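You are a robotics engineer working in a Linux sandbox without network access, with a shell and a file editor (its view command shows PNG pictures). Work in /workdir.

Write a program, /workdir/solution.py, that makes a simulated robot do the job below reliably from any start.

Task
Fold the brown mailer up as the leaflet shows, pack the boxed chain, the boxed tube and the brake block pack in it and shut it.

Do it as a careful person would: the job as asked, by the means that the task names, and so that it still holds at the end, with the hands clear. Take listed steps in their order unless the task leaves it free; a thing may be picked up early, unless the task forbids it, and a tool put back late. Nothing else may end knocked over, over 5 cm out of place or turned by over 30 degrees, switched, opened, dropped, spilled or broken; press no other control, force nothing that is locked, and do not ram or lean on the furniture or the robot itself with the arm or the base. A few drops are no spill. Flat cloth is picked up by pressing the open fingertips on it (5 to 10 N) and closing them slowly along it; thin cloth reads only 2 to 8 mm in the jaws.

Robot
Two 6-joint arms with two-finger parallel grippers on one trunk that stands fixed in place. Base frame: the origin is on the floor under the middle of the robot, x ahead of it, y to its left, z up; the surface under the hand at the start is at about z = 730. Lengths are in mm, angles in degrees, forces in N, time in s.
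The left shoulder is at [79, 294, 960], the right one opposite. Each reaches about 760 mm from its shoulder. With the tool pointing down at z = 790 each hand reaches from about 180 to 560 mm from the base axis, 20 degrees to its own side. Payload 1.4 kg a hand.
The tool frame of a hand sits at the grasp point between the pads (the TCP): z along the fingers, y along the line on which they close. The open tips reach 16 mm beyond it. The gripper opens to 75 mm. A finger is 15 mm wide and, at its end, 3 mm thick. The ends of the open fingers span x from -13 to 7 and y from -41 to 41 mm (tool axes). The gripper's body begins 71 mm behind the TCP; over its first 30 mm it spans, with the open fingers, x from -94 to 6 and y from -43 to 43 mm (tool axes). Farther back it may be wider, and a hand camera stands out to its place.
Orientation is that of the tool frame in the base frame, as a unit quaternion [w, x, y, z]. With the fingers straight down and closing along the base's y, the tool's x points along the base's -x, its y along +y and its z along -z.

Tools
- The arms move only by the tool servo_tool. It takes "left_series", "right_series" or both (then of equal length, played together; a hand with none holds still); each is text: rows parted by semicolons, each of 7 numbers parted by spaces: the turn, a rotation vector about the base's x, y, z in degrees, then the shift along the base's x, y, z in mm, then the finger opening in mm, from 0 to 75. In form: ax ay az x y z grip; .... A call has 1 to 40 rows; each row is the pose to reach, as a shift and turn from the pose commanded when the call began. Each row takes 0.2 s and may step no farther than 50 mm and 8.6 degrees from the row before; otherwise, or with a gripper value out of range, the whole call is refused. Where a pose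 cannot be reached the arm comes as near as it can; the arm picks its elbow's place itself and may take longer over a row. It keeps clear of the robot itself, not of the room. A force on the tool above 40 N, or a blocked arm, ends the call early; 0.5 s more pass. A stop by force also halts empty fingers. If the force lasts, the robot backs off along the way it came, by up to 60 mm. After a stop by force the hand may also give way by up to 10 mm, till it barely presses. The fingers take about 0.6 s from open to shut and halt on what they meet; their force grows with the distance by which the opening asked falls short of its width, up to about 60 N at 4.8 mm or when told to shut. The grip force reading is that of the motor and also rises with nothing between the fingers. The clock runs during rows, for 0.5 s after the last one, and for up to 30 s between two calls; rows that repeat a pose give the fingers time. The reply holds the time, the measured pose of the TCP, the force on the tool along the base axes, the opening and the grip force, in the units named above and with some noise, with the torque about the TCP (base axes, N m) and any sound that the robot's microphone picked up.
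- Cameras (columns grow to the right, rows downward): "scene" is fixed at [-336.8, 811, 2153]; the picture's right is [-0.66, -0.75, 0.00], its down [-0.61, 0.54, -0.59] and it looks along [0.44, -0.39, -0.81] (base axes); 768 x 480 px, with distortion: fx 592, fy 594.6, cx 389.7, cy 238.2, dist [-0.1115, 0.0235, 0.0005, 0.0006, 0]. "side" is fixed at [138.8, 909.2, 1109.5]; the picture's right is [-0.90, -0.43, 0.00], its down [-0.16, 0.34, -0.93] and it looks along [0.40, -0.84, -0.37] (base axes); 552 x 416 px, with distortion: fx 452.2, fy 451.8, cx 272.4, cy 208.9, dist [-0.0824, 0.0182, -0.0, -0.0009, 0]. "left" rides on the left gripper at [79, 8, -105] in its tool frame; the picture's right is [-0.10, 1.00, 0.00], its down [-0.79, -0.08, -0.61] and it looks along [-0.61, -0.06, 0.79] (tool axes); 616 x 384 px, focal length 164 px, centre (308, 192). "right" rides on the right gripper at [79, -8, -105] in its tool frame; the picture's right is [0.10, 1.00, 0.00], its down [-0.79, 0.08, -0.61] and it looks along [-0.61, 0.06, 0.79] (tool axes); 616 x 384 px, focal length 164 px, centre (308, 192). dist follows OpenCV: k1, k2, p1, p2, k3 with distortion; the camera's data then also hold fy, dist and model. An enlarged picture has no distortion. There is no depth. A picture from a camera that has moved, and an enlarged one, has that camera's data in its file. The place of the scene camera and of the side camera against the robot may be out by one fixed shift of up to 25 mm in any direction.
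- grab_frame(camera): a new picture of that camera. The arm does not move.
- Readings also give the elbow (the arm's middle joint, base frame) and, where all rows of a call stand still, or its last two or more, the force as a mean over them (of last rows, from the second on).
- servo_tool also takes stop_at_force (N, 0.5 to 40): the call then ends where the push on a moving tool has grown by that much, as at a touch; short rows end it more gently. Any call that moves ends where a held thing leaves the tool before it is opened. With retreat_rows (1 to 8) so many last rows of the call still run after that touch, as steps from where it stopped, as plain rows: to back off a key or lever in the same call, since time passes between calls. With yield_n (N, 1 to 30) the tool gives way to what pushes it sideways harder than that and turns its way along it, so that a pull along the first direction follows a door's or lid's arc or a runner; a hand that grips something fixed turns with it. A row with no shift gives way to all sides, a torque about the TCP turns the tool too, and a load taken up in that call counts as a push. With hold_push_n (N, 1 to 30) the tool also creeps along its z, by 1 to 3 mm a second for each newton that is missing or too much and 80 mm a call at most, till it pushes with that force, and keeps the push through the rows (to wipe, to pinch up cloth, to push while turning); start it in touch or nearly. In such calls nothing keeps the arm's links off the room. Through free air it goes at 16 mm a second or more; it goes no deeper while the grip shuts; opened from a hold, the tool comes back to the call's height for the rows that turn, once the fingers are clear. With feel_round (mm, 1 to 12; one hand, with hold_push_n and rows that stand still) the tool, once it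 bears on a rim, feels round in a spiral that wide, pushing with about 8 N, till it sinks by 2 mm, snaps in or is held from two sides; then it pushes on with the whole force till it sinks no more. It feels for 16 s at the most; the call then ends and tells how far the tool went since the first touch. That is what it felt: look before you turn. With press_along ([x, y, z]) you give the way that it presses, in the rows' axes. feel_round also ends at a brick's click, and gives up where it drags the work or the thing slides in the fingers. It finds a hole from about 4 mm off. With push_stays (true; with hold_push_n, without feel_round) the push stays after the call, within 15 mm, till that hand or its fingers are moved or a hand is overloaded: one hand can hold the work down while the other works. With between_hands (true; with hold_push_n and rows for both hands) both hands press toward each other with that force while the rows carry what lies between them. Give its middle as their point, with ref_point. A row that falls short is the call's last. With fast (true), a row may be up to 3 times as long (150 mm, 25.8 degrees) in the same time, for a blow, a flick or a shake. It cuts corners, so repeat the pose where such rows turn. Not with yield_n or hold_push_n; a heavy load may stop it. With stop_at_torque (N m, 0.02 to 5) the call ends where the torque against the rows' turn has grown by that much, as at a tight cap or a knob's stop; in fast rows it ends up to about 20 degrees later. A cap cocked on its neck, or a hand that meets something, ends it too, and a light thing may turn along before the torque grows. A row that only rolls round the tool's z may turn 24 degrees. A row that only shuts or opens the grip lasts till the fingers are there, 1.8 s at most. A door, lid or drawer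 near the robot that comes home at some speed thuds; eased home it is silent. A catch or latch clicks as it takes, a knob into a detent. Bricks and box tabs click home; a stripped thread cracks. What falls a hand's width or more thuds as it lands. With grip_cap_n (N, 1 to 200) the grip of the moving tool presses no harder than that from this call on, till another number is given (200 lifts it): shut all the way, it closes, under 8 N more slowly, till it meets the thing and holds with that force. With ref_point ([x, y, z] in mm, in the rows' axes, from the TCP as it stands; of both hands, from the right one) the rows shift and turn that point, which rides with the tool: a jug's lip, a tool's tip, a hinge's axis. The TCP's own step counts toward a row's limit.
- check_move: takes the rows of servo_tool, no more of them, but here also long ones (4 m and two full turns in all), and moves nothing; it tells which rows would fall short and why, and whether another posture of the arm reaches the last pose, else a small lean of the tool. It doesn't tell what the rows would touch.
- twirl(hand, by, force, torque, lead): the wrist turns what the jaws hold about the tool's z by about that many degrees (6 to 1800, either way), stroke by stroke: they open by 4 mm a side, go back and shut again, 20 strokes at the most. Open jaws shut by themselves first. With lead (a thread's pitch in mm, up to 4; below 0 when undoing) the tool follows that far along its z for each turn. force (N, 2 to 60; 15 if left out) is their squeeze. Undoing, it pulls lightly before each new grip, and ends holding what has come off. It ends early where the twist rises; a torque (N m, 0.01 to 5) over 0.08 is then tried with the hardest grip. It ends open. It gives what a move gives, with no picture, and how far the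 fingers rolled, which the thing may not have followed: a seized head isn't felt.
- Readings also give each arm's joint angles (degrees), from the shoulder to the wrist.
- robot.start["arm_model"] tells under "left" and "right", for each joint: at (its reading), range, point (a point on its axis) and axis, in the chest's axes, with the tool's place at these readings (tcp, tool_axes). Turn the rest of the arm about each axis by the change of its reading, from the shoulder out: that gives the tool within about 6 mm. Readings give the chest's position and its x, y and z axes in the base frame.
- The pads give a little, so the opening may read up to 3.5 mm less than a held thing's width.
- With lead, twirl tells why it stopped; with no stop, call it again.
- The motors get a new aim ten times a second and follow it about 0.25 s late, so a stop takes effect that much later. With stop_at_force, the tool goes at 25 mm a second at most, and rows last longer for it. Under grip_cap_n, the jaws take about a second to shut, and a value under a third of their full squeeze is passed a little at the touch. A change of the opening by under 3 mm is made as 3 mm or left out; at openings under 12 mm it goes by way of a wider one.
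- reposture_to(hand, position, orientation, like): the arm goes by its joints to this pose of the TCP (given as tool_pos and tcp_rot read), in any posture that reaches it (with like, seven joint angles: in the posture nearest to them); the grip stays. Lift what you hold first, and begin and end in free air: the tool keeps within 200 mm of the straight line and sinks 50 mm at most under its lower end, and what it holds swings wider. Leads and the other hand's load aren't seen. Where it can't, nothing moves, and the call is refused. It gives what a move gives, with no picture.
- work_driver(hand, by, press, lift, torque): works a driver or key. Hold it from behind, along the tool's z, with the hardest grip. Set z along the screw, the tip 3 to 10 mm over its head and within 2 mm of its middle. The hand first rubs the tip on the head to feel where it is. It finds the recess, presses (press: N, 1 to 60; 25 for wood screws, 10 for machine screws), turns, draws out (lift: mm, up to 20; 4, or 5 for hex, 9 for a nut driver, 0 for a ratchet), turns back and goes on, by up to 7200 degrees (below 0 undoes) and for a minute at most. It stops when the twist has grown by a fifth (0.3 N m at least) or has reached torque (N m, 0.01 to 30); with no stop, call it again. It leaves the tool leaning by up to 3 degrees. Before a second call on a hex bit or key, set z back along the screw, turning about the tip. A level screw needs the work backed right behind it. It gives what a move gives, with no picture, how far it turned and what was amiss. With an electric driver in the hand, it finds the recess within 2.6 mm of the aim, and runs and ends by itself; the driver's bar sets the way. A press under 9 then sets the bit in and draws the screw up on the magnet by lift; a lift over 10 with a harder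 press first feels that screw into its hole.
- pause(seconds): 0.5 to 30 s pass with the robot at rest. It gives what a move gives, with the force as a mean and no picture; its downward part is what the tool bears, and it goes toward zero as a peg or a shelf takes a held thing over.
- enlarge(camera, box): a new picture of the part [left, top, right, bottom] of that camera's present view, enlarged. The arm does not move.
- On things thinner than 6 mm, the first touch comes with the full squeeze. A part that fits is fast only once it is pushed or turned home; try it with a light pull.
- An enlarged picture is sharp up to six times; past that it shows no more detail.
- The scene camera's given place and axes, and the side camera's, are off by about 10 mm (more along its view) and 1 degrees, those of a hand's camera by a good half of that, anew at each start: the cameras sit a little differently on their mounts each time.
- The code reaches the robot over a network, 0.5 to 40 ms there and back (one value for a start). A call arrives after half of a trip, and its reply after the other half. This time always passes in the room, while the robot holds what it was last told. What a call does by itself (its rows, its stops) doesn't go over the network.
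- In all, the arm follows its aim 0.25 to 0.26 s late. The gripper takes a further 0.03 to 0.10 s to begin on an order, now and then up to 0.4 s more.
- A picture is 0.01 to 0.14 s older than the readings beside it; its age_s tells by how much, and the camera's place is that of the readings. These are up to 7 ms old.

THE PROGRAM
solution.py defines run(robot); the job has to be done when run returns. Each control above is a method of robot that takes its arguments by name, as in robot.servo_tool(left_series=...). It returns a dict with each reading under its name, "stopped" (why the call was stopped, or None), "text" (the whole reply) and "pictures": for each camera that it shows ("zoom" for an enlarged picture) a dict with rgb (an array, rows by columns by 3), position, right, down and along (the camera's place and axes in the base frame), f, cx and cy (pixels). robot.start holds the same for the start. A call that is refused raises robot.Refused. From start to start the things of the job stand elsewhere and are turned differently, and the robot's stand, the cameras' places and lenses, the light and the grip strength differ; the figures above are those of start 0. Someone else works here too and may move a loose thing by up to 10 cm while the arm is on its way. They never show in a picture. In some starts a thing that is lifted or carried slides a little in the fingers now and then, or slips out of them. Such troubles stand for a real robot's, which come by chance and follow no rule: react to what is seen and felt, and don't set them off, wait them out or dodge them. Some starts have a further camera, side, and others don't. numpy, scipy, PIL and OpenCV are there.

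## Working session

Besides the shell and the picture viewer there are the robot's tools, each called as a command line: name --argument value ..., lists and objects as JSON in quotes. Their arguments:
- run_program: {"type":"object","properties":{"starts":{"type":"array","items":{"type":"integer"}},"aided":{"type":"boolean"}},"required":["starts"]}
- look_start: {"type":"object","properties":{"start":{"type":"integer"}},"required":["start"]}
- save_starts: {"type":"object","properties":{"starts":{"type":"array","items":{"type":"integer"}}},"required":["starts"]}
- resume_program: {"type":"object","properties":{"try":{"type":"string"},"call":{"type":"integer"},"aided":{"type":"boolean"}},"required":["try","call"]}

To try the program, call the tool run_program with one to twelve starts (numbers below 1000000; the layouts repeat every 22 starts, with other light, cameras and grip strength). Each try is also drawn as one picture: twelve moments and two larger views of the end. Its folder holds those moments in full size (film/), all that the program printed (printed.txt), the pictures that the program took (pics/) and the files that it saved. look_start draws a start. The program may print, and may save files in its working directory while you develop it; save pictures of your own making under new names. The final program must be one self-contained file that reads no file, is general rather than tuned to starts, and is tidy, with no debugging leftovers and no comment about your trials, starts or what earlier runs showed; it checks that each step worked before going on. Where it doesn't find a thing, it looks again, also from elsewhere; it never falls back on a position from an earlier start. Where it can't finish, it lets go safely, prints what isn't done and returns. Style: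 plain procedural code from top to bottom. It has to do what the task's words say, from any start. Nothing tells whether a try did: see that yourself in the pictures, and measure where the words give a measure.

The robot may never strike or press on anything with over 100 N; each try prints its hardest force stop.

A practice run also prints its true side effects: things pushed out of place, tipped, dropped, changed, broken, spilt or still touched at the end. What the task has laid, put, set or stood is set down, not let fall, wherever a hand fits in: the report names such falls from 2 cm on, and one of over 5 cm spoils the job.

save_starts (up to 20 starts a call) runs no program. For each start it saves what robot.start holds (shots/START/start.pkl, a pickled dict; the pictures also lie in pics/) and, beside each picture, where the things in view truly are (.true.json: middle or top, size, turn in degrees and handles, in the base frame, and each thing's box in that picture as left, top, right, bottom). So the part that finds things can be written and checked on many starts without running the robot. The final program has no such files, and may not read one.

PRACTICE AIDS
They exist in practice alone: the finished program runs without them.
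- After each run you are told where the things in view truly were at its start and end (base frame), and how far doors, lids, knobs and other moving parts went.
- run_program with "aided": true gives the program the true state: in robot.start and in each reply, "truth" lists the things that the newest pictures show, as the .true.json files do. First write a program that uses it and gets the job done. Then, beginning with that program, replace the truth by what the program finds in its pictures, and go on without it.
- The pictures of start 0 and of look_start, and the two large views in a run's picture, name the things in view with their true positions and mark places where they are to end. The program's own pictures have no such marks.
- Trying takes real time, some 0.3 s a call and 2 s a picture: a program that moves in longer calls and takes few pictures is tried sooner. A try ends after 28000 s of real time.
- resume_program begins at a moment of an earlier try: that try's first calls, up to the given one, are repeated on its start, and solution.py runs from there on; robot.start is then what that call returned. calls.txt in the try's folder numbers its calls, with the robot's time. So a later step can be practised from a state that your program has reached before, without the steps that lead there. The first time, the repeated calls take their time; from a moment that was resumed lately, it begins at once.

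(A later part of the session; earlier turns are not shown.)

run_program --starts '[99,100,101,102,103,104,105,106,107,108,109,110]'

```text
start 99: the program ran to its end; ended at 1099 s after 492 calls; force stops 0; side effects: none; picture: runs/104_start99/film.png
truly, at the start (base frame, mm): brown mailer middle [359.0, 89.0, 731.0], turned -120.0 degrees; boxed chain middle [355.0, -330.0, 749.0], turned -179.0 degrees; brown mailer inside top [363.0, 87.0, 733.0], turned -120.0 degrees; boxed tube middle [355.0, -412.0, 755.0], turned 178.0 degrees; brake block pack middle [355.0, -254.0, 748.0], turned -180.0 degrees; brown mailer right outer wall middle [295.0, -23.0, 731.0], turned to -0.0 degrees (shut 90.0, open 0.0); brown mailer right front ear middle [222.0, 28.0, 731.0], turned to -0.0 degrees (shut 90.0, open 0.0); brown mailer right wall top middle [278.0, -52.0, 731.0], turned to 0.0 degrees (shut 90.0, open 0.0); bicycle spares board middle [355.0, -332.0, 734.0], turned -180.0 degrees; brown mailer right inner wall middle [262.0, -81.0, 731.0], turned to 0.0 degrees (shut 90.0, open 0.0); brown mailer front wall middle [282.0, 134.0, 731.0], turned to 0.0 degrees (shut 90.0, open 0.0); brown mailer right back ear middle [375.0, -60.0, 731.0], turned to 0.0 degrees (shut 90.0, open 0.0); brown mailer back wall middle [437.0, 45.0, 731.0], turned to -0.0 degrees (shut 90.0, open 0.0); brown mailer right lid wing middle [459.0, -95.0, 731.0], turned to 0.0 degrees (shut 90.0, open 0.0); brown mailer left front ear middle [343.0, 238.0, 731.0], turned to -0.0 degrees (shut 90.0, open 0.0); brown mailer left outer wall middle [424.0, 201.0, 731.0], turned to -0.0 degrees (shut 90.0, open 0.0)
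truly, at the end (base frame, mm): brown mailer middle [420.0, 147.0, 731.0], turned -124.0 degrees; boxed chain middle [421.0, 151.0, 743.0], turned 146.0 degrees; brown mailer inside top [423.0, 144.0, 733.0], turned -124.0 degrees; boxed tube middle [388.0, 100.0, 749.0], turned 147.0 degrees; brake block pack middle [453.0, 197.0, 742.0], turned 146.0 degrees; bicycle spares board middle [355.0, -332.0, 734.0], turned -180.0 degrees; brown mailer left front ear middle [446.0, 244.0, 761.0], turned to 89.5 degrees (shut 90.0, open 0.0); brown mailer left wall top middle [473.0, 226.0, 793.0], turned to 80.6 degrees (shut 90.0, open 0.0); brown mailer front wall middle [371.0, 180.0, 762.0], turned to 89.2 degrees (shut 90.0, open 0.0); brown mailer tuck flap middle [373.0, 178.0, 761.0], turned to 88.5 degrees (shut 90.0, open 0.0); brown mailer left lid wing middle [469.0, 219.0, 768.0], turned to 90.2 degrees (shut 90.0, open 0.0); brown mailer left outer wall middle [475.0, 228.0, 762.0], turned to 89.6 degrees (shut 90.0, open 0.0); brown mailer left inner wall middle [471.0, 222.0, 764.0], turned to 98.6 degrees (shut 90.0, open 0.0); brown mailer lid middle [420.0, 147.0, 790.0], turned to 91.1 degrees (shut 90.0, open 0.0); brown mailer left back ear middle [500.0, 208.0, 760.0], turned to 89.5 degrees (shut 90.0, open 0.0); brown mailer right front ear middle [339.0, 87.0, 761.0], turned to 89.5 degrees (shut 90.0, open 0.0)
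truly, parts that move: brown mailer right outer wall turns from 90 (shut) to 0 (open) degrees: -0 at the start, -0 to 90.4 on the way, 89.6 at the end; brown mailer right front ear turns from 90 (shut) to 0 (open) degrees: -0 at the start, -0.5 to 151.7 on the way, 89.5 at the end; brown mailer right wall top turns from 90 (shut) to 0 (open) degrees: 0 at the start, 0 to 99.5 on the way, 82.9 at the end; brown mailer right inner wall turns from 90 (shut) to 0 (open) degrees: 0 at the start, 0 to 98.5 on the way, 96.4 at the end; brown mailer front wall turns from 90 (shut) to 0 (open) degrees: 0 at the start, 0 to 130.2 on the way, 89.2 at the end; brown mailer right back ear turns from 90 (shut) to 0 (open) degrees: 0 at the start, 0 to 152.8 on the way, 89.5 at the end; brown mailer back wall turns from 90 (shut) to 0 (open) degrees: -0 at the start, -0.1 to 91.3 on the way, 91.2 at the end; brown mailer right lid wing turns from 90 (shut) to 0 (open) degrees: 0 at the start, 0 to 153.4 on the way, 89 at the end

start 100: the program ran to its end; ended at 1227 s after 558 calls; force stops 0; side effects: none; picture: runs/104_start100/film.png
truly, at the start (base frame, mm): brown mailer middle [353.0, 157.0, 731.0], turned -103.0 degrees; boxed chain middle [497.0, -308.0, 749.0], turned -67.0 degrees; brown mailer inside top [357.0, 156.0, 733.0], turned -103.0 degrees; boxed tube middle [574.0, -278.0, 755.0], turned -70.0 degrees; brake block pack middle [427.0, -336.0, 748.0], turned -68.0 degrees; brown mailer right outer wall middle [325.0, 32.0, 731.0], turned to -0.0 degrees (shut 90.0, open 0.0); brown mailer right wall top middle [317.0, -1.0, 731.0], turned to 0.0 degrees (shut 90.0, open 0.0); brown mailer right front ear middle [240.0, 59.0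, 731.0], turned to -0.0 degrees (shut 90.0, open 0.0); brown mailer right inner wall middle [310.0, -34.0, 731.0], turned to 0.0 degrees (shut 90.0, open 0.0); brown mailer right back ear middle [412.0, 20.0, 731.0], turned to 0.0 degrees (shut 90.0, open 0.0); brown mailer front wall middle [266.0, 177.0, 731.0], turned to 0.0 degrees (shut 90.0, open 0.0); brown mailer back wall middle [441.0, 137.0, 731.0], turned to -0.0 degrees (shut 90.0, open 0.0); brown mailer right lid wing middle [503.0, 11.0, 731.0], turned to 0.0 degrees (shut 90.0, open 0.0); brown mailer lid middle [526.0, 118.0, 731.0], turned to -0.0 degrees (shut 90.0, open 0.0); brown mailer left outer wall middle [382.0, 283.0, 731.0], turned to -0.0 degrees (shut 90.0, open 0.0); bicycle spares board middle [499.0, -307.0, 734.0], turned -68.0 degrees
truly, at the end (base frame, mm): brown mailer middle [425.0, 158.0, 731.0], turned -111.0 degrees; boxed chain middle [423.0, 161.0, 743.0], turned -21.0 degrees; brown mailer inside top [429.0, 157.0, 733.0], turned -111.0 degrees; boxed tube middle [403.0, 105.0, 749.0], turned -21.0 degrees; brake block pack middle [449.0, 211.0, 742.0], turned -22.0 degrees; brown mailer left front ear middle [429.0, 259.0, 761.0], turned to 89.5 degrees (shut 90.0, open 0.0); brown mailer left wall top middle [460.0, 247.0, 793.0], turned to 80.6 degrees (shut 90.0, open 0.0); bicycle spares board middle [499.0, -308.0, 734.0], turned -68.0 degrees; brown mailer left outer wall middle [461.0, 250.0, 762.0], turned to 89.6 degrees (shut 90.0, open 0.0); brown mailer left lid wing middle [457.0, 239.0, 768.0], turned to 90.2 degrees (shut 90.0, open 0.0); brown mailer left inner wall middle [458.0, 243.0, 764.0], turned to 98.7 degrees (shut 90.0, open 0.0); brown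 mailer front wall middle [369.0, 180.0, 762.0], turned to 89.2 degrees (shut 90.0, open 0.0); brown mailer tuck flap middle [372.0, 179.0, 761.0], turned to 88.5 degrees (shut 90.0, open 0.0); brown mailer left back ear middle [490.0, 235.0, 760.0], turned to 89.5 degrees (shut 90.0, open 0.0); brown mailer lid middle [425.0, 158.0, 790.0], turned to 91.1 degrees (shut 90.0, open 0.0); brown mailer back wall middle [479.0, 137.0, 762.0], turned to 91.2 degrees (shut 90.0, open 0.0)
truly, parts that move: brown mailer right outer wall turns from 90 (shut) to 0 (open) degrees: -0 at the start, -0 to 90.4 on the way, 89.6 at the end; brown mailer right wall top turns from 90 (shut) to 0 (open) degrees: 0 at the start, -0.1 to 99 on the way, 81 at the end; brown mailer right front ear turns from 90 (shut) to 0 (open) degrees: -0 at the start, -0.5 to 151.1 on the way, 89.5 at the end; brown mailer right inner wall turns from 90 (shut) to 0 (open) degrees: 0 at the start, 0 to 107.3 on the way, 98.2 at the end; brown mailer right back ear turns from 90 (shut) to 0 (open) degrees: 0 at the start, 0 to 156 on the way, 89.5 at the end; brown mailer front wall turns from 90 (shut) to 0 (open) degrees: 0 at the start, 0 to 127.7 on the way, 89.2 at the end; brown mailer back wall turns from 90 (shut) to 0 (open) degrees: -0 at the start, -0.1 to 91.3 on the way, 91.2 at the end; brown mailer right lid wing turns from 90 (shut) to 0 (open) degrees: 0 at the start, 0 to 155.8 on the way, 89 at the end

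start 101: the program ran to its end; ended at 834 s after 415 calls; force stops 0; side effects: none; picture: runs/104_start101/film.png
truly, at the start (base frame, mm): brown mailer middle [467.0, 256.0, 731.0], turned -61.0 degrees; boxed chain middle [573.0, -205.0, 749.0], turned 99.0 degrees; brown mailer inside top [470.0, 258.0, 733.0], turned -61.0 degrees; boxed tube middle [492.0, -217.0, 755.0], turned 96.0 degrees; brake block pack middle [648.0, -195.0, 748.0], turned 98.0 degrees; brown mailer front wall middle [389.0, 212.0, 731.0], turned to 0.0 degrees (shut 90.0, open 0.0); brown mailer right front ear middle [449.0, 107.0, 731.0], turned to -0.0 degrees (shut 90.0, open 0.0); brown mailer right outer wall middle [529.0, 143.0, 731.0], turned to -0.0 degrees (shut 90.0, open 0.0); brown mailer left front ear middle [331.0, 319.0, 731.0], turned to -0.0 degrees (shut 90.0, open 0.0); brown mailer right wall top middle [546.0, 113.0, 731.0], turned to 0.0 degrees (shut 90.0, open 0.0); brown mailer right inner wall middle [562.0, 84.0, 731.0], turned to 0.0 degrees (shut 90.0, open 0.0); brown mailer left outer wall middle [404.0, 369.0, 731.0], turned to -0.0 degrees (shut 90.0, open 0.0); brown mailer back wall middle [545.0, 299.0, 731.0], turned to -0.0 degrees (shut 90.0, open 0.0); brown mailer right back ear middle [603.0, 193.0, 731.0], turned to 0.0 degrees (shut 90.0, open 0.0); brown mailer left wall top middle [388.0, 398.0, 731.0], turned to 0.0 degrees (shut 90.0, open 0.0); brown mailer left inner wall middle [371.0, 427.0, 731.0], turned to 0.0 degrees (shut 90.0, open 0.0)
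truly, at the end (base frame, mm): brown mailer middle [387.0, 125.0, 731.0], turned -62.0 degrees; boxed chain middle [389.0, 130.0, 743.0], turned 28.0 degrees; brown mailer inside top [390.0, 127.0, 733.0], turned -62.0 degrees; boxed tube middle [413.0, 78.0, 749.0], turned 28.0 degrees; brake block pack middle [713.0, -180.0, 739.0], turned 95.0 degrees; brown mailer left lid wing middle [388.0, 250.0, 851.0], turned to 1.2 degrees (shut 90.0, open 0.0); brown mailer left wall top middle [342.0, 209.0, 793.0], turned to 80.3 degrees (shut 90.0, open 0.0); brown mailer left back ear middle [372.0, 225.0, 761.0], turned to 89.5 degrees (shut 90.0, open 0.0); brown mailer left outer wall middle [341.0, 212.0, 762.0], turned to 89.6 degrees (shut 90.0, open 0.0); brown mailer left inner wall middle [344.0, 206.0, 764.0], turned to 98.9 degrees (shut 90.0, open 0.0); brown mailer left front ear middle [313.0, 194.0, 761.0], turned to 89.5 degrees (shut 90.0, open 0.0); brown mailer tuck flap middle [441.0, 154.0, 934.0], turned to 0.0 degrees (shut 90.0, open 0.0); brown mailer lid middle [440.0, 153.0, 850.0], turned to 0.2 degrees (shut 90.0, open 0.0); brown mailer back wall middle [439.0, 153.0, 762.0], turned to 89.3 degrees (shut 90.0, open 0.0); brown mailer front wall middle [334.0, 97.0, 762.0], turned to 89.1 degrees (shut 90.0, open 0.0); bicycle spares board middle [571.0, -206.0, 734.0], turned 98.0 degrees
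truly, parts that move: brown mailer front wall turns from 90 (shut) to 0 (open) degrees: 0 at the start, 0 to 132 on the way, 89.1 at the end; brown mailer right front ear turns from 90 (shut) to 0 (open) degrees: -0 at the start, -0 to 149.4 on the way, 89.5 at the end; brown mailer right outer wall turns from 90 (shut) to 0 (open) degrees: -0 at the start, -0 to 90.4 on the way, 89.6 at the end; brown mailer left front ear turns from 90 (shut) to 0 (open) degrees: -0 at the start, -0.1 to 149.8 on the way, 89.5 at the end; brown mailer right wall top turns from 90 (shut) to 0 (open) degrees: 0 at the start, 0 to 99.7 on the way, 80.8 at the end; brown mailer right inner wall turns from 90 (shut) to 0 (open) degrees: 0 at the start, 0 to 108.6 on the way, 98.5 at the end; brown mailer left outer wall turns from 90 (shut) to 0 (open) degrees: -0 at the start, -0 to 90.4 on the way, 89.6 at the end; brown mailer back wall turns from 90 (shut) to 0 (open) degrees: -0 at the start, -0.1 to 89.3 on the way, 89.3 at the end
setback: the fingers missed the brake block pack
setback: the fingers missed the brake block pack
setback: the place is out of reach
setback: the place is out of reach
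setback: the place is out of reach
setback: the place is out of reach
setback: the place is out of reach
setback: the place is out of reach
Stopped: not all cartons are in the mailer. Not done: pack the cartons; fold the lid's flaps; shut the lid.

start 102: the program ran to its end; ended at 1107 s after 492 calls; force stops 1, the hardest at 40 N; side effects: none; picture: runs/104_start102/film.png
truly, at the start (base frame, mm): brown mailer middle [473.0, 173.0, 731.0], turned -167.0 degrees; boxed chain middle [411.0, -276.0, 749.0], turned 20.0 degrees; brown mailer inside top [474.0, 169.0, 733.0], turned -167.0 degrees; boxed tube middle [384.0, -198.0, 755.0], turned 17.0 degrees; brake block pack middle [435.0, -348.0, 748.0], turned 19.0 degrees; brown mailer right wall top middle [314.0, 136.0, 731.0], turned to 0.0 degrees (shut 90.0, open 0.0); brown mailer right outer wall middle [347.0, 144.0, 731.0], turned to -0.0 degrees (shut 90.0, open 0.0); brown mailer right inner wall middle [282.0, 129.0, 731.0], turned to 0.0 degrees (shut 90.0, open 0.0); brown mailer right back ear middle [375.0, 60.0, 731.0], turned to 0.0 degrees (shut 90.0, open 0.0); brown mailer right front ear middle [335.0, 231.0, 731.0], turned to -0.0 degrees (shut 90.0, open 0.0); brown mailer right lid wing middle [407.0, -26.0, 731.0], turned to 0.0 degrees (shut 90.0, open 0.0); brown mailer back wall middle [493.0, 86.0, 731.0], turned to -0.0 degrees (shut 90.0, open 0.0); brown mailer front wall middle [453.0, 260.0, 731.0], turned to 0.0 degrees (shut 90.0, open 0.0); brown mailer lid middle [513.0, 0.0, 731.0], turned to -0.0 degrees (shut 90.0, open 0.0); bicycle spares board middle [410.0, -274.0, 734.0], turned 19.0 degrees; brown mailer tuck flap middle [532.0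, -82.0, 731.0], turned to -0.0 degrees (shut 90.0, open 0.0)
truly, at the end (base frame, mm): brown mailer middle [440.0, 141.0, 731.0], turned -121.0 degrees; boxed chain middle [443.0, 144.0, 743.0], turned -31.0 degrees; brown mailer inside top [443.0, 139.0, 733.0], turned -121.0 degrees; boxed tube middle [413.0, 95.0, 749.0], turned -30.0 degrees; brake block pack middle [473.0, 192.0, 742.0], turned -31.0 degrees; bicycle spares board middle [410.0, -274.0, 734.0], turned 19.0 degrees; brown mailer left front ear middle [460.0, 240.0, 761.0], turned to 89.5 degrees (shut 90.0, open 0.0); brown mailer left wall top middle [488.0, 223.0, 793.0], turned to 83.4 degrees (shut 90.0, open 0.0); brown mailer front wall middle [389.0, 171.0, 762.0], turned to 89.2 degrees (shut 90.0, open 0.0); brown mailer tuck flap middle [391.0, 170.0, 761.0], turned to 88.5 degrees (shut 90.0, open 0.0); brown mailer left lid wing middle [484.0, 215.0, 768.0], turned to 92.4 degrees (shut 90.0, open 0.0); brown mailer left outer wall middle [490.0, 226.0, 762.0], turned to 89.6 degrees (shut 90.0, open 0.0); brown mailer left inner wall middle [486.0, 220.0, 763.0], turned to 95.9 degrees (shut 90.0, open 0.0); brown mailer lid middle [440.0, 141.0, 790.0], turned to 91.1 degrees (shut 90.0, open 0.0); brown mailer left back ear middle [516.0, 207.0, 760.0], turned to 89.5 degrees (shut 90.0, open 0.0); brown mailer right front ear middle [363.0, 76.0, 761.0], turned to 89.5 degrees (shut 90.0, open 0.0)
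truly, parts that move: brown mailer right wall top turns from 90 (shut) to 0 (open) degrees: 0 at the start, -0.1 to 98.9 on the way, 80.5 at the end; brown mailer right outer wall turns from 90 (shut) to 0 (open) degrees: -0 at the start, -0 to 90.4 on the way, 89.6 at the end; brown mailer right inner wall turns from 90 (shut) to 0 (open) degrees: 0 at the start, 0 to 110.1 on the way, 98.7 at the end; brown mailer right back ear turns from 90 (shut) to 0 (open) degrees: 0 at the start, 0 to 153.3 on the way, 89.5 at the end; brown mailer right front ear turns from 90 (shut) to 0 (open) degrees: -0 at the start, -0.4 to 148.8 on the way, 89.5 at the end; brown mailer right lid wing turns from 90 (shut) to 0 (open) degrees: 0 at the start, 0 to 157.9 on the way, 91.3 at the end; brown mailer back wall turns from 90 (shut) to 0 (open) degrees: -0 at the start, -0.1 to 91.3 on the way, 91.2 at the end; brown mailer front wall turns from 90 (shut) to 0 (open) degrees: 0 at the start, 0 to 131.1 on the way, 89.2 at the end

start 103: the program ran to its end; ended at 1085 s after 498 calls; force stops 0; side effects: none; picture: runs/104_start103/film.png
truly, at the start (base frame, mm): brown mailer middle [417.0, 172.0, 731.0], turned -120.0 degrees; boxed chain middle [375.0, -252.0, 749.0], turned -27.0 degrees; brown mailer inside top [420.0, 170.0, 733.0], turned -120.0 degrees; boxed tube middle [414.0, -180.0, 755.0], turned -30.0 degrees; brake block pack middle [338.0, -319.0, 748.0], turned -28.0 degrees; bicycle spares board middle [376.0, -250.0, 734.0], turned -28.0 degrees; brown mailer right front ear middle [280.0, 112.0, 731.0], turned to -0.0 degrees (shut 90.0, open 0.0); brown mailer right wall top middle [335.0, 31.0, 731.0], turned to 0.0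 degrees (shut 90.0, open 0.0); brown mailer right inner wall middle [318.0, 3.0, 731.0], turned to 0.0 degrees (shut 90.0, open 0.0); brown mailer right outer wall middle [352.0, 61.0, 731.0], turned to -0.0 degrees (shut 90.0, open 0.0); brown mailer right back ear middle [432.0, 23.0, 731.0], turned to 0.0 degrees (shut 90.0, open 0.0); brown mailer front wall middle [339.0, 217.0, 731.0], turned to 0.0 degrees (shut 90.0, open 0.0); brown mailer right lid wing middle [516.0, -12.0, 731.0], turned to 0.0 degrees (shut 90.0, open 0.0); brown mailer back wall middle [494.0, 128.0, 731.0], turned to -0.0 degrees (shut 90.0, open 0.0); brown mailer left front ear middle [401.0, 321.0, 731.0], turned to -0.0 degrees (shut 90.0, open 0.0); brown mailer lid middle [570.0, 84.0, 731.0], turned to -0.0 degrees (shut 90.0, open 0.0)
truly, at the end (base frame, mm): brown mailer middle [426.0, 157.0, 731.0], turned -115.0 degrees; boxed chain middle [429.0, 161.0, 743.0], turned -25.0 degrees; brown mailer inside top [429.0, 156.0, 733.0], turned -115.0 degrees; boxed tube middle [400.0, 107.0, 749.0], turned -25.0 degrees; brake block pack middle [454.0, 211.0, 742.0], turned -27.0 degrees; bicycle spares board middle [376.0, -250.0, 734.0], turned -28.0 degrees; brown mailer left front ear middle [436.0, 258.0, 761.0], turned to 89.5 degrees (shut 90.0, open 0.0); brown mailer left wall top middle [466.0, 244.0, 793.0], turned to 83.8 degrees (shut 90.0, open 0.0); brown mailer front wall middle [372.0, 183.0, 762.0], turned to 89.2 degrees (shut 90.0, open 0.0); brown mailer left outer wall middle [468.0, 247.0, 762.0], turned to 89.6 degrees (shut 90.0, open 0.0); brown mailer left lid wing middle [462.0, 235.0, 768.0], turned to 92.6 degrees (shut 90.0, open 0.0); brown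 mailer tuck flap middle [375.0, 181.0, 761.0], turned to 88.5 degrees (shut 90.0, open 0.0); brown mailer left inner wall middle [465.0, 240.0, 763.0], turned to 95.5 degrees (shut 90.0, open 0.0); brown mailer lid middle [426.0, 157.0, 790.0], turned to 91.1 degrees (shut 90.0, open 0.0); brown mailer left back ear middle [495.0, 230.0, 760.0], turned to 89.5 degrees (shut 90.0, open 0.0); brown mailer right front ear middle [355.0, 86.0, 761.0], turned to 89.5 degrees (shut 90.0, open 0.0)
truly, parts that move: brown mailer right front ear turns from 90 (shut) to 0 (open) degrees: -0 at the start, -0.1 to 152.2 on the way, 89.5 at the end; brown mailer right wall top turns from 90 (shut) to 0 (open) degrees: 0 at the start, 0 to 94.2 on the way, 79.6 at the end; brown mailer right inner wall turns from 90 (shut) to 0 (open) degrees: 0 at the start, 0 to 109.5 on the way, 99.6 at the end; brown mailer right outer wall turns from 90 (shut) to 0 (open) degrees: -0 at the start, -0 to 90.4 on the way, 89.6 at the end; brown mailer right back ear turns from 90 (shut) to 0 (open) degrees: 0 at the start, 0 to 156.2 on the way, 89.5 at the end; brown mailer front wall turns from 90 (shut) to 0 (open) degrees: 0 at the start, 0 to 127.7 on the way, 89.2 at the end; brown mailer right lid wing turns from 90 (shut) to 0 (open) degrees: 0 at the start, 0 to 152.1 on the way, 89 at the end; brown mailer back wall turns from 90 (shut) to 0 (open) degrees: -0 at the start, -0.1 to 91.3 on the way, 91.2 at the end

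start 104: the program ran to its end; ended at 1111 s after 504 calls; force stops 0; side effects: none; picture: runs/104_start104/film.png
truly, at the start (base frame, mm): brown mailer middle [445.0, 162.0, 731.0], turned -106.0 degrees; boxed chain middle [477.0, -334.0, 749.0], turned -146.0 degrees; brown mailer inside top [449.0, 161.0, 733.0], turned -106.0 degrees; boxed tube middle [521.0, -403.0, 755.0], turned -149.0 degrees; brake block pack middle [436.0, -270.0, 748.0], turned -147.0 degrees; brown mailer right front ear middle [327.0, 70.0, 731.0], turned to -0.0 degrees (shut 90.0, open 0.0); brown mailer front wall middle [360.0, 187.0, 731.0], turned to 0.0 degrees (shut 90.0, open 0.0); brown mailer right outer wall middle [410.0, 38.0, 731.0], turned to -0.0 degrees (shut 90.0, open 0.0); brown mailer right wall top middle [400.0, 6.0, 731.0], turned to 0.0 degrees (shut 90.0, open 0.0); brown mailer right inner wall middle [391.0, -26.0, 731.0], turned to 0.0 degrees (shut 90.0, open 0.0); brown mailer right back ear middle [497.0, 21.0, 731.0], turned to 0.0 degrees (shut 90.0, open 0.0); brown mailer back wall middle [532.0, 137.0, 731.0], turned to -0.0 degrees (shut 90.0, open 0.0); brown mailer left front ear middle [394.0, 303.0, 731.0], turned to -0.0 degrees (shut 90.0, open 0.0); brown mailer left outer wall middle [481.0, 286.0, 731.0], turned to -0.0 degrees (shut 90.0, open 0.0); brown mailer left wall top middle [491.0, 319.0, 731.0], turned to 0.0 degrees (shut 90.0, open 0.0); brown mailer right lid wing middle [587.0, 8.0, 731.0], turned to 0.0 degrees (shut 90.0, open 0.0)
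truly, at the end (base frame, mm): brown mailer middle [442.0, 145.0, 731.0], turned -121.0 degrees; boxed chain middle [442.0, 148.0, 743.0], turned 150.0 degrees; brown mailer inside top [445.0, 142.0, 733.0], turned -121.0 degrees; boxed tube middle [412.0, 100.0, 749.0], turned 149.0 degrees; brake block pack middle [470.0, 197.0, 742.0], turned 148.0 degrees; bicycle spares board middle [478.0, -335.0, 734.0], turned -147.0 degrees; brown mailer left front ear middle [462.0, 243.0, 761.0], turned to 89.5 degrees (shut 90.0, open 0.0); brown mailer left wall top middle [491.0, 226.0, 793.0], turned to 81.3 degrees (shut 90.0, open 0.0); brown mailer front wall middle [391.0, 175.0, 762.0], turned to 89.2 degrees (shut 90.0, open 0.0); brown mailer tuck flap middle [393.0, 174.0, 761.0], turned to 88.5 degrees (shut 90.0, open 0.0); brown mailer left lid wing middle [486.0, 219.0, 768.0], turned to 90.3 degrees (shut 90.0, open 0.0); brown mailer left outer wall middle [492.0, 229.0, 762.0], turned to 89.6 degrees (shut 90.0, open 0.0); brown mailer left inner wall middle [489.0, 223.0, 764.0], turned to 98.0 degrees (shut 90.0, open 0.0); brown mailer lid middle [442.0, 144.0, 790.0], turned to 91.1 degrees (shut 90.0, open 0.0); brown mailer left back ear middle [518.0, 210.0, 760.0], turned to 89.5 degrees (shut 90.0, open 0.0); brown mailer right front ear middle [364.0, 80.0, 761.0], turned to 89.5 degrees (shut 90.0, open 0.0)
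truly, parts that move: brown mailer right front ear turns from 90 (shut) to 0 (open) degrees: -0 at the start, -0.3 to 150.1 on the way, 89.5 at the end; brown mailer front wall turns from 90 (shut) to 0 (open) degrees: 0 at the start, 0 to 131.7 on the way, 89.2 at the end; brown mailer right outer wall turns from 90 (shut) to 0 (open) degrees: -0 at the start, -0 to 90.4 on the way, 89.6 at the end; brown mailer right wall top turns from 90 (shut) to 0 (open) degrees: 0 at the start, 0 to 99.7 on the way, 81.5 at the end; brown mailer right inner wall turns from 90 (shut) to 0 (open) degrees: 0 at the start, 0 to 107.8 on the way, 97.7 at the end; brown mailer right back ear turns from 90 (shut) to 0 (open) degrees: 0 at the start, 0 to 152.4 on the way, 89.5 at the end; brown mailer back wall turns from 90 (shut) to 0 (open) degrees: -0 at the start, -0.1 to 91.3 on the way, 91.2 at the end; brown mailer left front ear turns from 90 (shut) to 0 (open) degrees: -0 at the start, -0.1 to 148 on the way, 89.5 at the end

start 105: the program ran to its end; ended at 1102 s after 502 calls; force stops 0; side effects: none; picture: runs/104_start105/film.png
truly, at the start (base frame, mm): brown mailer middle [447.0, 290.0, 731.0], turned -102.0 degrees; boxed chain middle [563.0, -94.0, 749.0], turned -120.0 degrees; brown mailer inside top [451.0, 289.0, 733.0], turned -102.0 degrees; boxed tube middle [633.0, -137.0, 755.0], turned -123.0 degrees; brake block pack middle [498.0, -54.0, 748.0], turned -121.0 degrees; brown mailer right front ear middle [335.0, 191.0, 731.0], turned to -0.0 degrees (shut 90.0, open 0.0); brown mailer right outer wall middle [419.0, 164.0, 731.0], turned to -0.0 degrees (shut 90.0, open 0.0); brown mailer right wall top middle [412.0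, 131.0, 731.0], turned to 0.0 degrees (shut 90.0, open 0.0); brown mailer right inner wall middle [405.0, 98.0, 731.0], turned to 0.0 degrees (shut 90.0, open 0.0); brown mailer front wall middle [360.0, 309.0, 731.0], turned to 0.0 degrees (shut 90.0, open 0.0); brown mailer right back ear middle [507.0, 153.0, 731.0], turned to 0.0 degrees (shut 90.0, open 0.0); brown mailer back wall middle [535.0, 271.0, 731.0], turned to -0.0 degrees (shut 90.0, open 0.0); brown mailer left front ear middle [387.0, 427.0, 731.0], turned to -0.0 degrees (shut 90.0, open 0.0); brown mailer left outer wall middle [475.0, 416.0, 731.0], turned to -0.0 degrees (shut 90.0, open 0.0); brown mailer right lid wing middle [598.0, 145.0, 731.0], turned to 0.0 degrees (shut 90.0, open 0.0); brown mailer lid middle [621.0, 252.0, 731.0], turned to -0.0 degrees (shut 90.0, open 0.0)
truly, at the end (base frame, mm): brown mailer middle [439.0, 145.0, 731.0], turned -121.0 degrees; boxed chain middle [440.0, 152.0, 743.0], turned 151.0 degrees; brown mailer inside top [443.0, 143.0, 733.0], turned -121.0 degrees; boxed tube middle [410.0, 100.0, 749.0], turned 151.0 degrees; brake block pack middle [470.0, 199.0, 742.0], turned 150.0 degrees; brown mailer left front ear middle [459.0, 244.0, 761.0], turned to 89.5 degrees (shut 90.0, open 0.0); brown mailer left wall top middle [488.0, 227.0, 793.0], turned to 82.1 degrees (shut 90.0, open 0.0); brown mailer front wall middle [388.0, 176.0, 762.0], turned to 89.2 degrees (shut 90.0, open 0.0); brown mailer tuck flap middle [391.0, 174.0, 761.0], turned to 88.5 degrees (shut 90.0, open 0.0); brown mailer left lid wing middle [484.0, 219.0, 768.0], turned to 92.2 degrees (shut 90.0, open 0.0); brown mailer left outer wall middle [490.0, 230.0, 762.0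], turned to 89.6 degrees (shut 90.0, open 0.0); brown mailer left inner wall middle [486.0, 224.0, 763.0], turned to 97.1 degrees (shut 90.0, open 0.0); brown mailer lid middle [439.0, 145.0, 790.0], turned to 91.1 degrees (shut 90.0, open 0.0); brown mailer left back ear middle [516.0, 210.0, 760.0], turned to 89.5 degrees (shut 90.0, open 0.0); brown mailer right front ear middle [362.0, 81.0, 761.0], turned to 89.5 degrees (shut 90.0, open 0.0); brown mailer right wall top middle [390.0, 64.0, 793.0], turned to 80.8 degrees (shut 90.0, open 0.0)
truly, parts that move: brown mailer right front ear turns from 90 (shut) to 0 (open) degrees: -0 at the start, -0.2 to 151.1 on the way, 89.5 at the end; brown mailer right outer wall turns from 90 (shut) to 0 (open) degrees: -0 at the start, -0 to 90.4 on the way, 89.6 at the end; brown mailer right wall top turns from 90 (shut) to 0 (open) degrees: 0 at the start, 0 to 99 on the way, 80.8 at the end; brown mailer right inner wall turns from 90 (shut) to 0 (open) degrees: 0 at the start, 0 to 105.5 on the way, 98.4 at the end; brown mailer front wall turns from 90 (shut) to 0 (open) degrees: 0 at the start, 0 to 132.4 on the way, 89.2 at the end; brown mailer right back ear turns from 90 (shut) to 0 (open) degrees: 0 at the start, 0 to 154.1 on the way, 89.5 at the end; brown mailer back wall turns from 90 (shut) to 0 (open) degrees: -0 at the start, -0.1 to 91.3 on the way, 91.2 at the end; brown mailer left front ear turns from 90 (shut) to 0 (open) degrees: -0 at the start, -0.4 to 149.6 on the way, 89.5 at the end

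start 106: the program ran to its end; ended at 1184 s after 542 calls; force stops 1, the hardest at 40 N; side effects: none; picture: runs/104_start106/film.png
truly, at the start (base frame, mm): brown mailer middle [405.0, 272.0, 731.0], turned 28.0 degrees; boxed chain middle [469.0, -96.0, 749.0], turned -114.0 degrees; brown mailer inside top [403.0, 275.0, 733.0], turned 28.0 degrees; boxed tube middle [543.0, -130.0, 755.0], turned -117.0 degrees; brake block pack middle [399.0, -65.0, 748.0], turned -115.0 degrees; brown mailer back wall middle [363.0, 351.0, 731.0], turned to -0.0 degrees (shut 90.0, open 0.0); brown mailer left outer wall middle [291.0, 211.0, 731.0], turned to -0.0 degrees (shut 90.0, open 0.0); brown mailer front wall middle [447.0, 193.0, 731.0], turned to 0.0 degrees (shut 90.0, open 0.0); brown mailer left back ear middle [257.0, 292.0, 731.0], turned to 0.0 degrees (shut 90.0, open 0.0); brown mailer left wall top middle [262.0, 195.0, 731.0], turned to 0.0 degrees (shut 90.0, open 0.0); brown mailer left front ear middle [340.0, 137.0, 731.0], turned to -0.0 degrees (shut 90.0, open 0.0); brown mailer left inner wall middle [232.0, 179.0, 731.0], turned to 0.0 degrees (shut 90.0, open 0.0); brown mailer right outer wall middle [519.0, 333.0, 731.0], turned to -0.0 degrees (shut 90.0, open 0.0); brown mailer lid middle [321.0, 428.0, 731.0], turned to -0.0 degrees (shut 90.0, open 0.0); brown mailer right back ear middle [470.0, 407.0, 731.0], turned to 0.0 degrees (shut 90.0, open 0.0); brown mailer right front ear middle [554.0, 251.0, 731.0], turned to -0.0 degrees (shut 90.0, open 0.0)
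truly, at the end (base frame, mm): brown mailer middle [430.0, 152.0, 731.0], turned -113.0 degrees; boxed chain middle [433.0, 152.0, 743.0], turned 157.0 degrees; brown mailer inside top [434.0, 150.0, 733.0], turned -113.0 degrees; boxed tube middle [408.0, 101.0, 749.0], turned 156.0 degrees; brake block pack middle [454.0, 205.0, 742.0], turned 157.0 degrees; brown mailer left front ear middle [437.0, 253.0, 761.0], turned to 89.5 degrees (shut 90.0, open 0.0); brown mailer left wall top middle [468.0, 240.0, 793.0], turned to 81.0 degrees (shut 90.0, open 0.0); brown mailer left outer wall middle [469.0, 243.0, 762.0], turned to 89.6 degrees (shut 90.0, open 0.0); brown mailer left lid wing middle [465.0, 232.0, 768.0], turned to 89.0 degrees (shut 90.0, open 0.0); brown mailer left inner wall middle [466.0, 236.0, 764.0], turned to 98.3 degrees (shut 90.0, open 0.0); brown mailer front wall middle [376.0, 176.0, 762.0], turned to 89.2 degrees (shut 90.0, open 0.0); brown mailer tuck flap middle [379.0, 174.0, 761.0], turned to 88.5 degrees (shut 90.0, open 0.0); brown mailer left back ear middle [497.0, 227.0, 760.0], turned to 89.5 degrees (shut 90.0, open 0.0); brown mailer lid middle [431.0, 152.0, 790.0], turned to 91.1 degrees (shut 90.0, open 0.0); brown mailer back wall middle [484.0, 129.0, 762.0], turned to 91.2 degrees (shut 90.0, open 0.0); brown mailer right front ear middle [362.0, 78.0, 761.0], turned to 89.5 degrees (shut 90.0, open 0.0)
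truly, parts that move: brown mailer back wall turns from 90 (shut) to 0 (open) degrees: -0 at the start, -0.2 to 91.3 on the way, 91.2 at the end; brown mailer left outer wall turns from 90 (shut) to 0 (open) degrees: -0 at the start, -0 to 90.4 on the way, 89.6 at the end; brown mailer front wall turns from 90 (shut) to 0 (open) degrees: 0 at the start, 0 to 131.5 on the way, 89.2 at the end; brown mailer left back ear turns from 90 (shut) to 0 (open) degrees: 0 at the start, 0 to 152.2 on the way, 89.5 at the end; brown mailer left wall top turns from 90 (shut) to 0 (open) degrees: 0 at the start, 0 to 98.6 on the way, 81 at the end; brown mailer left front ear turns from 90 (shut) to 0 (open) degrees: -0 at the start, -0.5 to 149.2 on the way, 89.5 at the end; brown mailer left inner wall turns from 90 (shut) to 0 (open) degrees: 0 at the start, 0 to 111.1 on the way, 98.3 at the end; brown mailer right outer wall turns from 90 (shut) to 0 (open) degrees: -0 at the start, -0 to 90.4 on the way, 89.6 at the end

start 107: the program ran to its end; ended at 1228 s after 607 calls; force stops 0; side effects: none; picture: runs/104_start107/film.png
truly, at the start (base frame, mm): brown mailer middle [419.0, 173.0, 731.0], turned 159.0 degrees; boxed chain middle [324.0, -197.0, 749.0], turned 80.0 degrees; brown mailer inside top [418.0, 169.0, 733.0], turned 159.0 degrees; boxed tube middle [244.0, -182.0, 755.0], turned 77.0 degrees; brake block pack middle [399.0, -212.0, 748.0], turned 79.0 degrees; brown mailer right back ear middle [275.0, 134.0, 731.0], turned to 0.0 degrees (shut 90.0, open 0.0); brown mailer back wall middle [387.0, 89.0, 731.0], turned to -0.0 degrees (shut 90.0, open 0.0); brown mailer right lid wing middle [253.0, 46.0, 731.0], turned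 to 0.0 degrees (shut 90.0, open 0.0); brown mailer lid middle [355.0, 7.0, 731.0], turned to -0.0 degrees (shut 90.0, open 0.0); brown mailer right outer wall middle [299.0, 220.0, 731.0], turned to -0.0 degrees (shut 90.0, open 0.0); brown mailer right wall top middle [267.0, 232.0, 731.0], turned to 0.0 degrees (shut 90.0, open 0.0); brown mailer right inner wall middle [236.0, 244.0, 731.0], turned to 0.0 degrees (shut 90.0, open 0.0); brown mailer tuck flap middle [325.0, -71.0, 731.0], turned to -0.0 degrees (shut 90.0, open 0.0); brown mailer left back ear middle [500.0, 47.0, 731.0], turned to 0.0 degrees (shut 90.0, open 0.0); brown mailer right front ear middle [338.0, 299.0, 731.0], turned to -0.0 degrees (shut 90.0, open 0.0); brown mailer left lid wing middle [457.0, -33.0, 731.0], turned to 0.0 degrees (shut 90.0, open 0.0)
truly, at the end (base frame, mm): brown mailer middle [451.0, 128.0, 731.0], turned -123.0 degrees; boxed chain middle [450.0, 133.0, 743.0], turned -30.0 degrees; brown mailer inside top [455.0, 125.0, 733.0], turned -123.0 degrees; boxed tube middle [418.0, 86.0, 749.0], turned -32.0 degrees; brake block pack middle [482.0, 182.0, 742.0], turned -32.0 degrees; brown mailer left front ear middle [476.0, 225.0, 761.0], turned to 89.5 degrees (shut 90.0, open 0.0); bicycle spares board middle [322.0, -197.0, 734.0], turned 79.0 degrees; brown mailer left wall top middle [503.0, 207.0, 793.0], turned to 80.9 degrees (shut 90.0, open 0.0); brown mailer front wall middle [402.0, 160.0, 762.0], turned to 89.2 degrees (shut 90.0, open 0.0); brown mailer tuck flap middle [404.0, 159.0, 761.0], turned to 88.5 degrees (shut 90.0, open 0.0); brown mailer left lid wing middle [499.0, 200.0, 768.0], turned to 91.6 degrees (shut 90.0, open 0.0); brown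 mailer left outer wall middle [505.0, 210.0, 762.0], turned to 89.6 degrees (shut 90.0, open 0.0); brown mailer left inner wall middle [501.0, 204.0, 764.0], turned to 98.3 degrees (shut 90.0, open 0.0); brown mailer lid middle [452.0, 128.0, 790.0], turned to 91.1 degrees (shut 90.0, open 0.0); brown mailer left back ear middle [530.0, 190.0, 760.0], turned to 89.5 degrees (shut 90.0, open 0.0); brown mailer right front ear middle [371.0, 66.0, 761.0], turned to 89.5 degrees (shut 90.0, open 0.0)
truly, parts that move: brown mailer right back ear turns from 90 (shut) to 0 (open) degrees: 0 at the start, 0 to 153.2 on the way, 89.5 at the end; brown mailer back wall turns from 90 (shut) to 0 (open) degrees: -0 at the start, -0.1 to 92.3 on the way, 91.2 at the end; brown mailer right lid wing turns from 90 (shut) to 0 (open) degrees: 0 at the start, 0 to 157.4 on the way, 89.3 at the end; brown mailer lid turns from 90 (shut) to 0 (open) degrees: -0 at the start, -2.6 to 91.1 on the way, 91.1 at the end; brown mailer right outer wall turns from 90 (shut) to 0 (open) degrees: -0 at the start, -0 to 90.4 on the way, 89.6 at the end; brown mailer right wall top turns from 90 (shut) to 0 (open) degrees: 0 at the start, 0 to 99.3 on the way, 82.7 at the end; brown mailer right inner wall turns from 90 (shut) to 0 (open) degrees: 0 at the start, 0 to 98.9 on the way, 96.6 at the end; brown mailer tuck flap turns from 90 (shut) to 0 (open) degrees: -0 at the start, -7.6 to 122.6 on the way, 88.5 at the end
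setback: the left hand does not reach [288. 185. 779.]

start 108: the program ran to its end; ended at 1231 s after 541 calls; force stops 0; side effects: none; picture: runs/104_start108/film.png
truly, at the start (base frame, mm): brown mailer middle [402.0, 140.0, 731.0], turned -28.0 degrees; boxed chain middle [474.0, -193.0, 749.0], turned 92.0 degrees; brown mailer inside top [404.0, 144.0, 733.0], turned -28.0 degrees; boxed tube middle [392.0, -195.0, 755.0], turned 89.0 degrees; brake block pack middle [550.0, -192.0, 748.0], turned 91.0 degrees; brown mailer left outer wall middle [288.0, 201.0, 731.0], turned to -0.0 degrees (shut 90.0, open 0.0); brown mailer front wall middle [360.0, 61.0, 731.0], turned to 0.0 degrees (shut 90.0, open 0.0); brown mailer back wall middle [444.0, 219.0, 731.0], turned to -0.0 degrees (shut 90.0, open 0.0); bicycle spares board middle [472.0, -193.0, 734.0], turned 91.0 degrees; brown mailer left front ear middle [254.0, 119.0, 731.0], turned to -0.0 degrees (shut 90.0, open 0.0); brown mailer left wall top middle [259.0, 217.0, 731.0], turned to -0.0 degrees (shut 90.0, open 0.0); brown mailer left back ear middle [337.0, 275.0, 731.0], turned to 0.0 degrees (shut 90.0, open 0.0); brown mailer left inner wall middle [229.0, 232.0, 731.0], turned to -0.0 degrees (shut 90.0, open 0.0); brown mailer right outer wall middle [516.0, 79.0, 731.0], turned to -0.0 degrees (shut 90.0, open 0.0); brown mailer right front ear middle [468.0, 5.0, 731.0], turned to -0.0 degrees (shut 90.0, open 0.0); brown mailer lid middle [486.0, 297.0, 731.0], turned to -0.0 degrees (shut 90.0, open 0.0)
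truly, at the end (base frame, mm): brown mailer middle [421.0, 143.0, 731.0], turned -118.0 degrees; boxed chain middle [422.0, 148.0, 743.0], turned -28.0 degrees; brown mailer inside top [424.0, 142.0, 733.0], turned -118.0 degrees; boxed tube middle [395.0, 97.0, 749.0], turned -30.0 degrees; brake block pack middle [448.0, 199.0, 742.0], turned -27.0 degrees; brown mailer left front ear middle [436.0, 243.0, 761.0], turned to 89.5 degrees (shut 90.0, open 0.0); brown mailer left wall top middle [465.0, 227.0, 793.0], turned to 81.4 degrees (shut 90.0, open 0.0); brown mailer left outer wall middle [467.0, 230.0, 762.0], turned to 89.6 degrees (shut 90.0, open 0.0); brown mailer left lid wing middle [462.0, 220.0, 768.0], turned to 91.1 degrees (shut 90.0, open 0.0); brown mailer left inner wall middle [464.0, 224.0, 764.0], turned to 97.8 degrees (shut 90.0, open 0.0); brown mailer front wall middle [368.0, 171.0, 762.0], turned to 89.2 degrees (shut 90.0, open 0.0); brown mailer tuck flap middle [371.0, 170.0, 761.0], turned to 88.5 degrees (shut 90.0, open 0.0); brown mailer lid middle [421.0, 143.0, 790.0], turned to 91.1 degrees (shut 90.0, open 0.0); brown mailer left back ear middle [494.0, 212.0, 760.0], turned to 89.5 degrees (shut 90.0, open 0.0); bicycle spares board middle [472.0, -193.0, 734.0], turned 91.0 degrees; brown mailer right front ear middle [346.0, 75.0, 761.0], turned to 89.5 degrees (shut 90.0, open 0.0)
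truly, parts that move: brown mailer left outer wall turns from 90 (shut) to 0 (open) degrees: -0 at the start, -0 to 90.4 on the way, 89.6 at the end; brown mailer front wall turns from 90 (shut) to 0 (open) degrees: 0 at the start, 0 to 131.6 on the way, 89.2 at the end; brown mailer back wall turns from 90 (shut) to 0 (open) degrees: -0 at the start, -0.1 to 91.3 on the way, 91.2 at the end; brown mailer left front ear turns from 90 (shut) to 0 (open) degrees: -0 at the start, -0.1 to 150.5 on the way, 89.5 at the end; brown mailer left wall top turns from 90 (shut) to 0 (open) degrees: -0 at the start, -0 to 99 on the way, 81.4 at the end; brown mailer left back ear turns from 90 (shut) to 0 (open) degrees: 0 at the start, 0 to 153 on the way, 89.5 at the end; brown mailer left inner wall turns from 90 (shut) to 0 (open) degrees: -0 at the start, -0 to 108 on the way, 97.8 at the end; brown mailer right outer wall turns from 90 (shut) to 0 (open) degrees: -0 at the start, -0 to 90.4 on the way, 89.6 at the end

start 109: the program ran to its end; ended at 1210 s after 552 calls; force stops 0; side effects: none; picture: runs/104_start109/film.png
truly, at the start (base frame, mm): brown mailer middle [316.0, 225.0, 731.0], turned -109.0 degrees; boxed chain middle [472.0, -140.0, 749.0], turned 66.0 degrees; brown mailer inside top [319.0, 224.0, 733.0], turned -109.0 degrees; boxed tube middle [397.0, -105.0, 755.0], turned 63.0 degrees; brake block pack middle [541.0, -171.0, 748.0], turned 65.0 degrees; brown mailer back wall middle [400.0, 196.0, 731.0], turned to -0.0 degrees (shut 90.0, open 0.0); brown mailer right back ear middle [360.0, 82.0, 731.0], turned to 0.0 degrees (shut 90.0, open 0.0); brown mailer right outer wall middle [274.0, 103.0, 731.0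], turned to -0.0 degrees (shut 90.0, open 0.0); brown mailer lid middle [484.0, 168.0, 731.0], turned to -0.0 degrees (shut 90.0, open 0.0); brown mailer front wall middle [231.0, 254.0, 731.0], turned to 0.0 degrees (shut 90.0, open 0.0); brown mailer right wall top middle [263.0, 71.0, 731.0], turned to 0.0 degrees (shut 90.0, open 0.0); brown mailer left back ear middle [438.0, 311.0, 731.0], turned to 0.0 degrees (shut 90.0, open 0.0); brown mailer right lid wing middle [449.0, 64.0, 731.0], turned to 0.0 degrees (shut 90.0, open 0.0); brown mailer left outer wall middle [357.0, 347.0, 731.0], turned to -0.0 degrees (shut 90.0, open 0.0); brown mailer right front ear middle [193.0, 139.0, 731.0], turned to -0.0 degrees (shut 90.0, open 0.0); brown mailer right inner wall middle [252.0, 39.0, 731.0], turned to 0.0 degrees (shut 90.0, open 0.0)
truly, at the end (base frame, mm): brown mailer middle [441.0, 141.0, 731.0], turned -125.0 degrees; boxed chain middle [450.0, 143.0, 743.0], turned -34.0 degrees; brown mailer inside top [444.0, 139.0, 733.0], turned -125.0 degrees; boxed tube middle [411.0, 95.0, 749.0], turned -35.0 degrees; brake block pack middle [479.0, 189.0, 742.0], turned -35.0 degrees; brown mailer left front ear middle [468.0, 238.0, 761.0], turned to 89.5 degrees (shut 90.0, open 0.0); brown mailer left wall top middle [495.0, 220.0, 793.0], turned to 81.8 degrees (shut 90.0, open 0.0); brown mailer front wall middle [392.0, 175.0, 762.0], turned to 89.2 degrees (shut 90.0, open 0.0); brown mailer tuck flap middle [395.0, 173.0, 761.0], turned to 88.5 degrees (shut 90.0, open 0.0); brown mailer left lid wing middle [490.0, 212.0, 768.0], turned to 92.0 degrees (shut 90.0, open 0.0); brown mailer left outer wall middle [497.0, 222.0, 762.0], turned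 to 89.6 degrees (shut 90.0, open 0.0); brown mailer left inner wall middle [493.0, 216.0, 763.0], turned to 97.4 degrees (shut 90.0, open 0.0); brown mailer lid middle [441.0, 141.0, 790.0], turned to 91.1 degrees (shut 90.0, open 0.0); brown mailer left back ear middle [522.0, 201.0, 760.0], turned to 89.5 degrees (shut 90.0, open 0.0); brown mailer right front ear middle [360.0, 82.0, 761.0], turned to 89.5 degrees (shut 90.0, open 0.0); brown mailer right wall top middle [387.0, 63.0, 793.0], turned to 81.4 degrees (shut 90.0, open 0.0)
truly, parts that move: brown mailer back wall turns from 90 (shut) to 0 (open) degrees: -0 at the start, -0.1 to 91.3 on the way, 91.2 at the end; brown mailer right back ear turns from 90 (shut) to 0 (open) degrees: 0 at the start, 0 to 153.6 on the way, 89.5 at the end; brown mailer right outer wall turns from 90 (shut) to 0 (open) degrees: -0 at the start, -0 to 90.4 on the way, 89.6 at the end; brown mailer lid turns from 90 (shut) to 0 (open) degrees: -0 at the start, -2.3 to 91.1 on the way, 91.1 at the end; brown mailer front wall turns from 90 (shut) to 0 (open) degrees: 0 at the start, 0 to 132 on the way, 89.2 at the end; brown mailer right wall top turns from 90 (shut) to 0 (open) degrees: 0 at the start, -0.1 to 99.1 on the way, 81.4 at the end; brown mailer left back ear turns from 90 (shut) to 0 (open) degrees: 0 at the start, 0 to 154.7 on the way, 89.5 at the end; brown mailer right lid wing turns from 90 (shut) to 0 (open) degrees: 0 at the start, 0 to 154.4 on the way, 89 at the end

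start 110: the program ran to its end; ended at 680 s after 331 calls; force stops 1, the hardest at 40 N; side effects: none; picture: runs/104_start110/film.png
truly, at the start (base frame, mm): brown mailer middle [407.0, 270.0, 731.0], turned -61.0 degrees; boxed chain middle [454.0, -181.0, 749.0], turned -156.0 degrees; brown mailer inside top [410.0, 272.0, 733.0], turned -61.0 degrees; boxed tube middle [486.0, -257.0, 755.0], turned -159.0 degrees; brake block pack middle [424.0, -111.0, 748.0], turned -157.0 degrees; brown mailer right front ear middle [389.0, 121.0, 731.0], turned to -0.0 degrees (shut 90.0, open 0.0); brown mailer front wall middle [329.0, 226.0, 731.0], turned to 0.0 degrees (shut 90.0, open 0.0); brown mailer right outer wall middle [470.0, 157.0, 731.0], turned to -0.0 degrees (shut 90.0, open 0.0); brown mailer right wall top middle [486.0, 127.0, 731.0], turned to 0.0 degrees (shut 90.0, open 0.0); brown mailer right inner wall middle [502.0, 98.0, 731.0], turned to 0.0 degrees (shut 90.0, open 0.0); bicycle spares board middle [455.0, -183.0, 734.0], turned -157.0 degrees; brown mailer right back ear middle [543.0, 207.0, 731.0], turned to 0.0 degrees (shut 90.0, open 0.0); brown mailer left front ear middle [271.0, 333.0, 731.0], turned to -0.0 degrees (shut 90.0, open 0.0); brown mailer back wall middle [485.0, 313.0, 731.0], turned to -0.0 degrees (shut 90.0, open 0.0); brown mailer left outer wall middle [344.0, 382.0, 731.0], turned to -0.0 degrees (shut 90.0, open 0.0); brown mailer left wall top middle [328.0, 412.0, 731.0], turned to 0.0 degrees (shut 90.0, open 0.0)
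truly, at the end (base frame, mm): brown mailer middle [486.0, 135.0, 758.0], turned -51.0 degrees; boxed chain middle [454.0, -181.0, 749.0], turned -156.0 degrees; brown mailer inside top [490.0, 137.0, 758.0], turned -51.0 degrees; boxed tube middle [486.0, -257.0, 755.0], turned -159.0 degrees; brake block pack middle [424.0, -111.0, 748.0], turned -157.0 degrees; brown mailer left inner wall middle [390.0, 290.0, 804.0], turned to 0.9 degrees (shut 90.0, open 0.0); brown mailer left wall top middle [401.0, 264.0, 788.0], turned to 0.9 degrees (shut 90.0, open 0.0); brown mailer left outer wall middle [414.0, 236.0, 772.0], turned to 30.8 degrees (shut 90.0, open 0.0); brown mailer left front ear middle [411.0, 195.0, 807.0], turned to 90.7 degrees (shut 90.0, open 0.0); brown mailer left back ear middle [489.0, 260.0, 758.0], turned to 87.6 degrees (shut 90.0, open 0.0); brown mailer left lid wing middle [551.0, 328.0, 732.0], turned to 1.2 degrees (shut 90.0, open 0.0); bicycle spares board middle [455.0, -183.0, 734.0], turned -157.0 degrees; brown mailer front wall middle [451.0, 106.0, 814.0], turned to 76.7 degrees (shut 90.0, open 0.0); brown mailer back wall middle [551.0, 187.0, 732.0], turned to 27.6 degrees (shut 90.0, open 0.0); brown mailer lid middle [619.0, 242.0, 732.0], turned to -0.9 degrees (shut 90.0, open 0.0)
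truly, parts that move: brown mailer right front ear turns from 90 (shut) to 0 (open) degrees: -0 at the start, -0.1 to 148.3 on the way, 87.7 at the end; brown mailer front wall turns from 90 (shut) to 0 (open) degrees: 0 at the start, 0 to 133.3 on the way, 76.7 at the end; brown mailer right outer wall turns from 90 (shut) to 0 (open) degrees: -0 at the start, -0 to 64 on the way, 31.2 at the end; brown mailer right wall top turns from 90 (shut) to 0 (open) degrees: 0 at the start, 0 to 0.2 on the way, 0.2 at the end; brown mailer right inner wall turns from 90 (shut) to 0 (open) degrees: 0 at the start, 0 to 0.1 on the way, 0 at the end; brown mailer right back ear turns from 90 (shut) to 0 (open) degrees: 0 at the start, 0 to 158.2 on the way, 94.6 at the end; brown mailer left front ear turns from 90 (shut) to 0 (open) degrees: -0 at the start, -0.5 to 151.7 on the way, 90.7 at the end; brown mailer back wall turns from 90 (shut) to 0 (open) degrees: -0 at the start, -0.2 to 68.5 on the way, 27.6 at the end
setback: stopped in row 3 (left hand): the force on the tool passed its limit at 40 N (the readings are from after the stop); the commanded pose is now the measured one
setback: the right hand does not reach [516.  78. 781.]
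setback: the right hand does not reach [516.  78. 781.]
setback: the right hand does not reach [516.  78. 781.]
Stopped: the mailer is not to be seen. Not done: stand the front and back walls up; lock the sides; pack the cartons; fold the lid's flaps; shut the lid.
```

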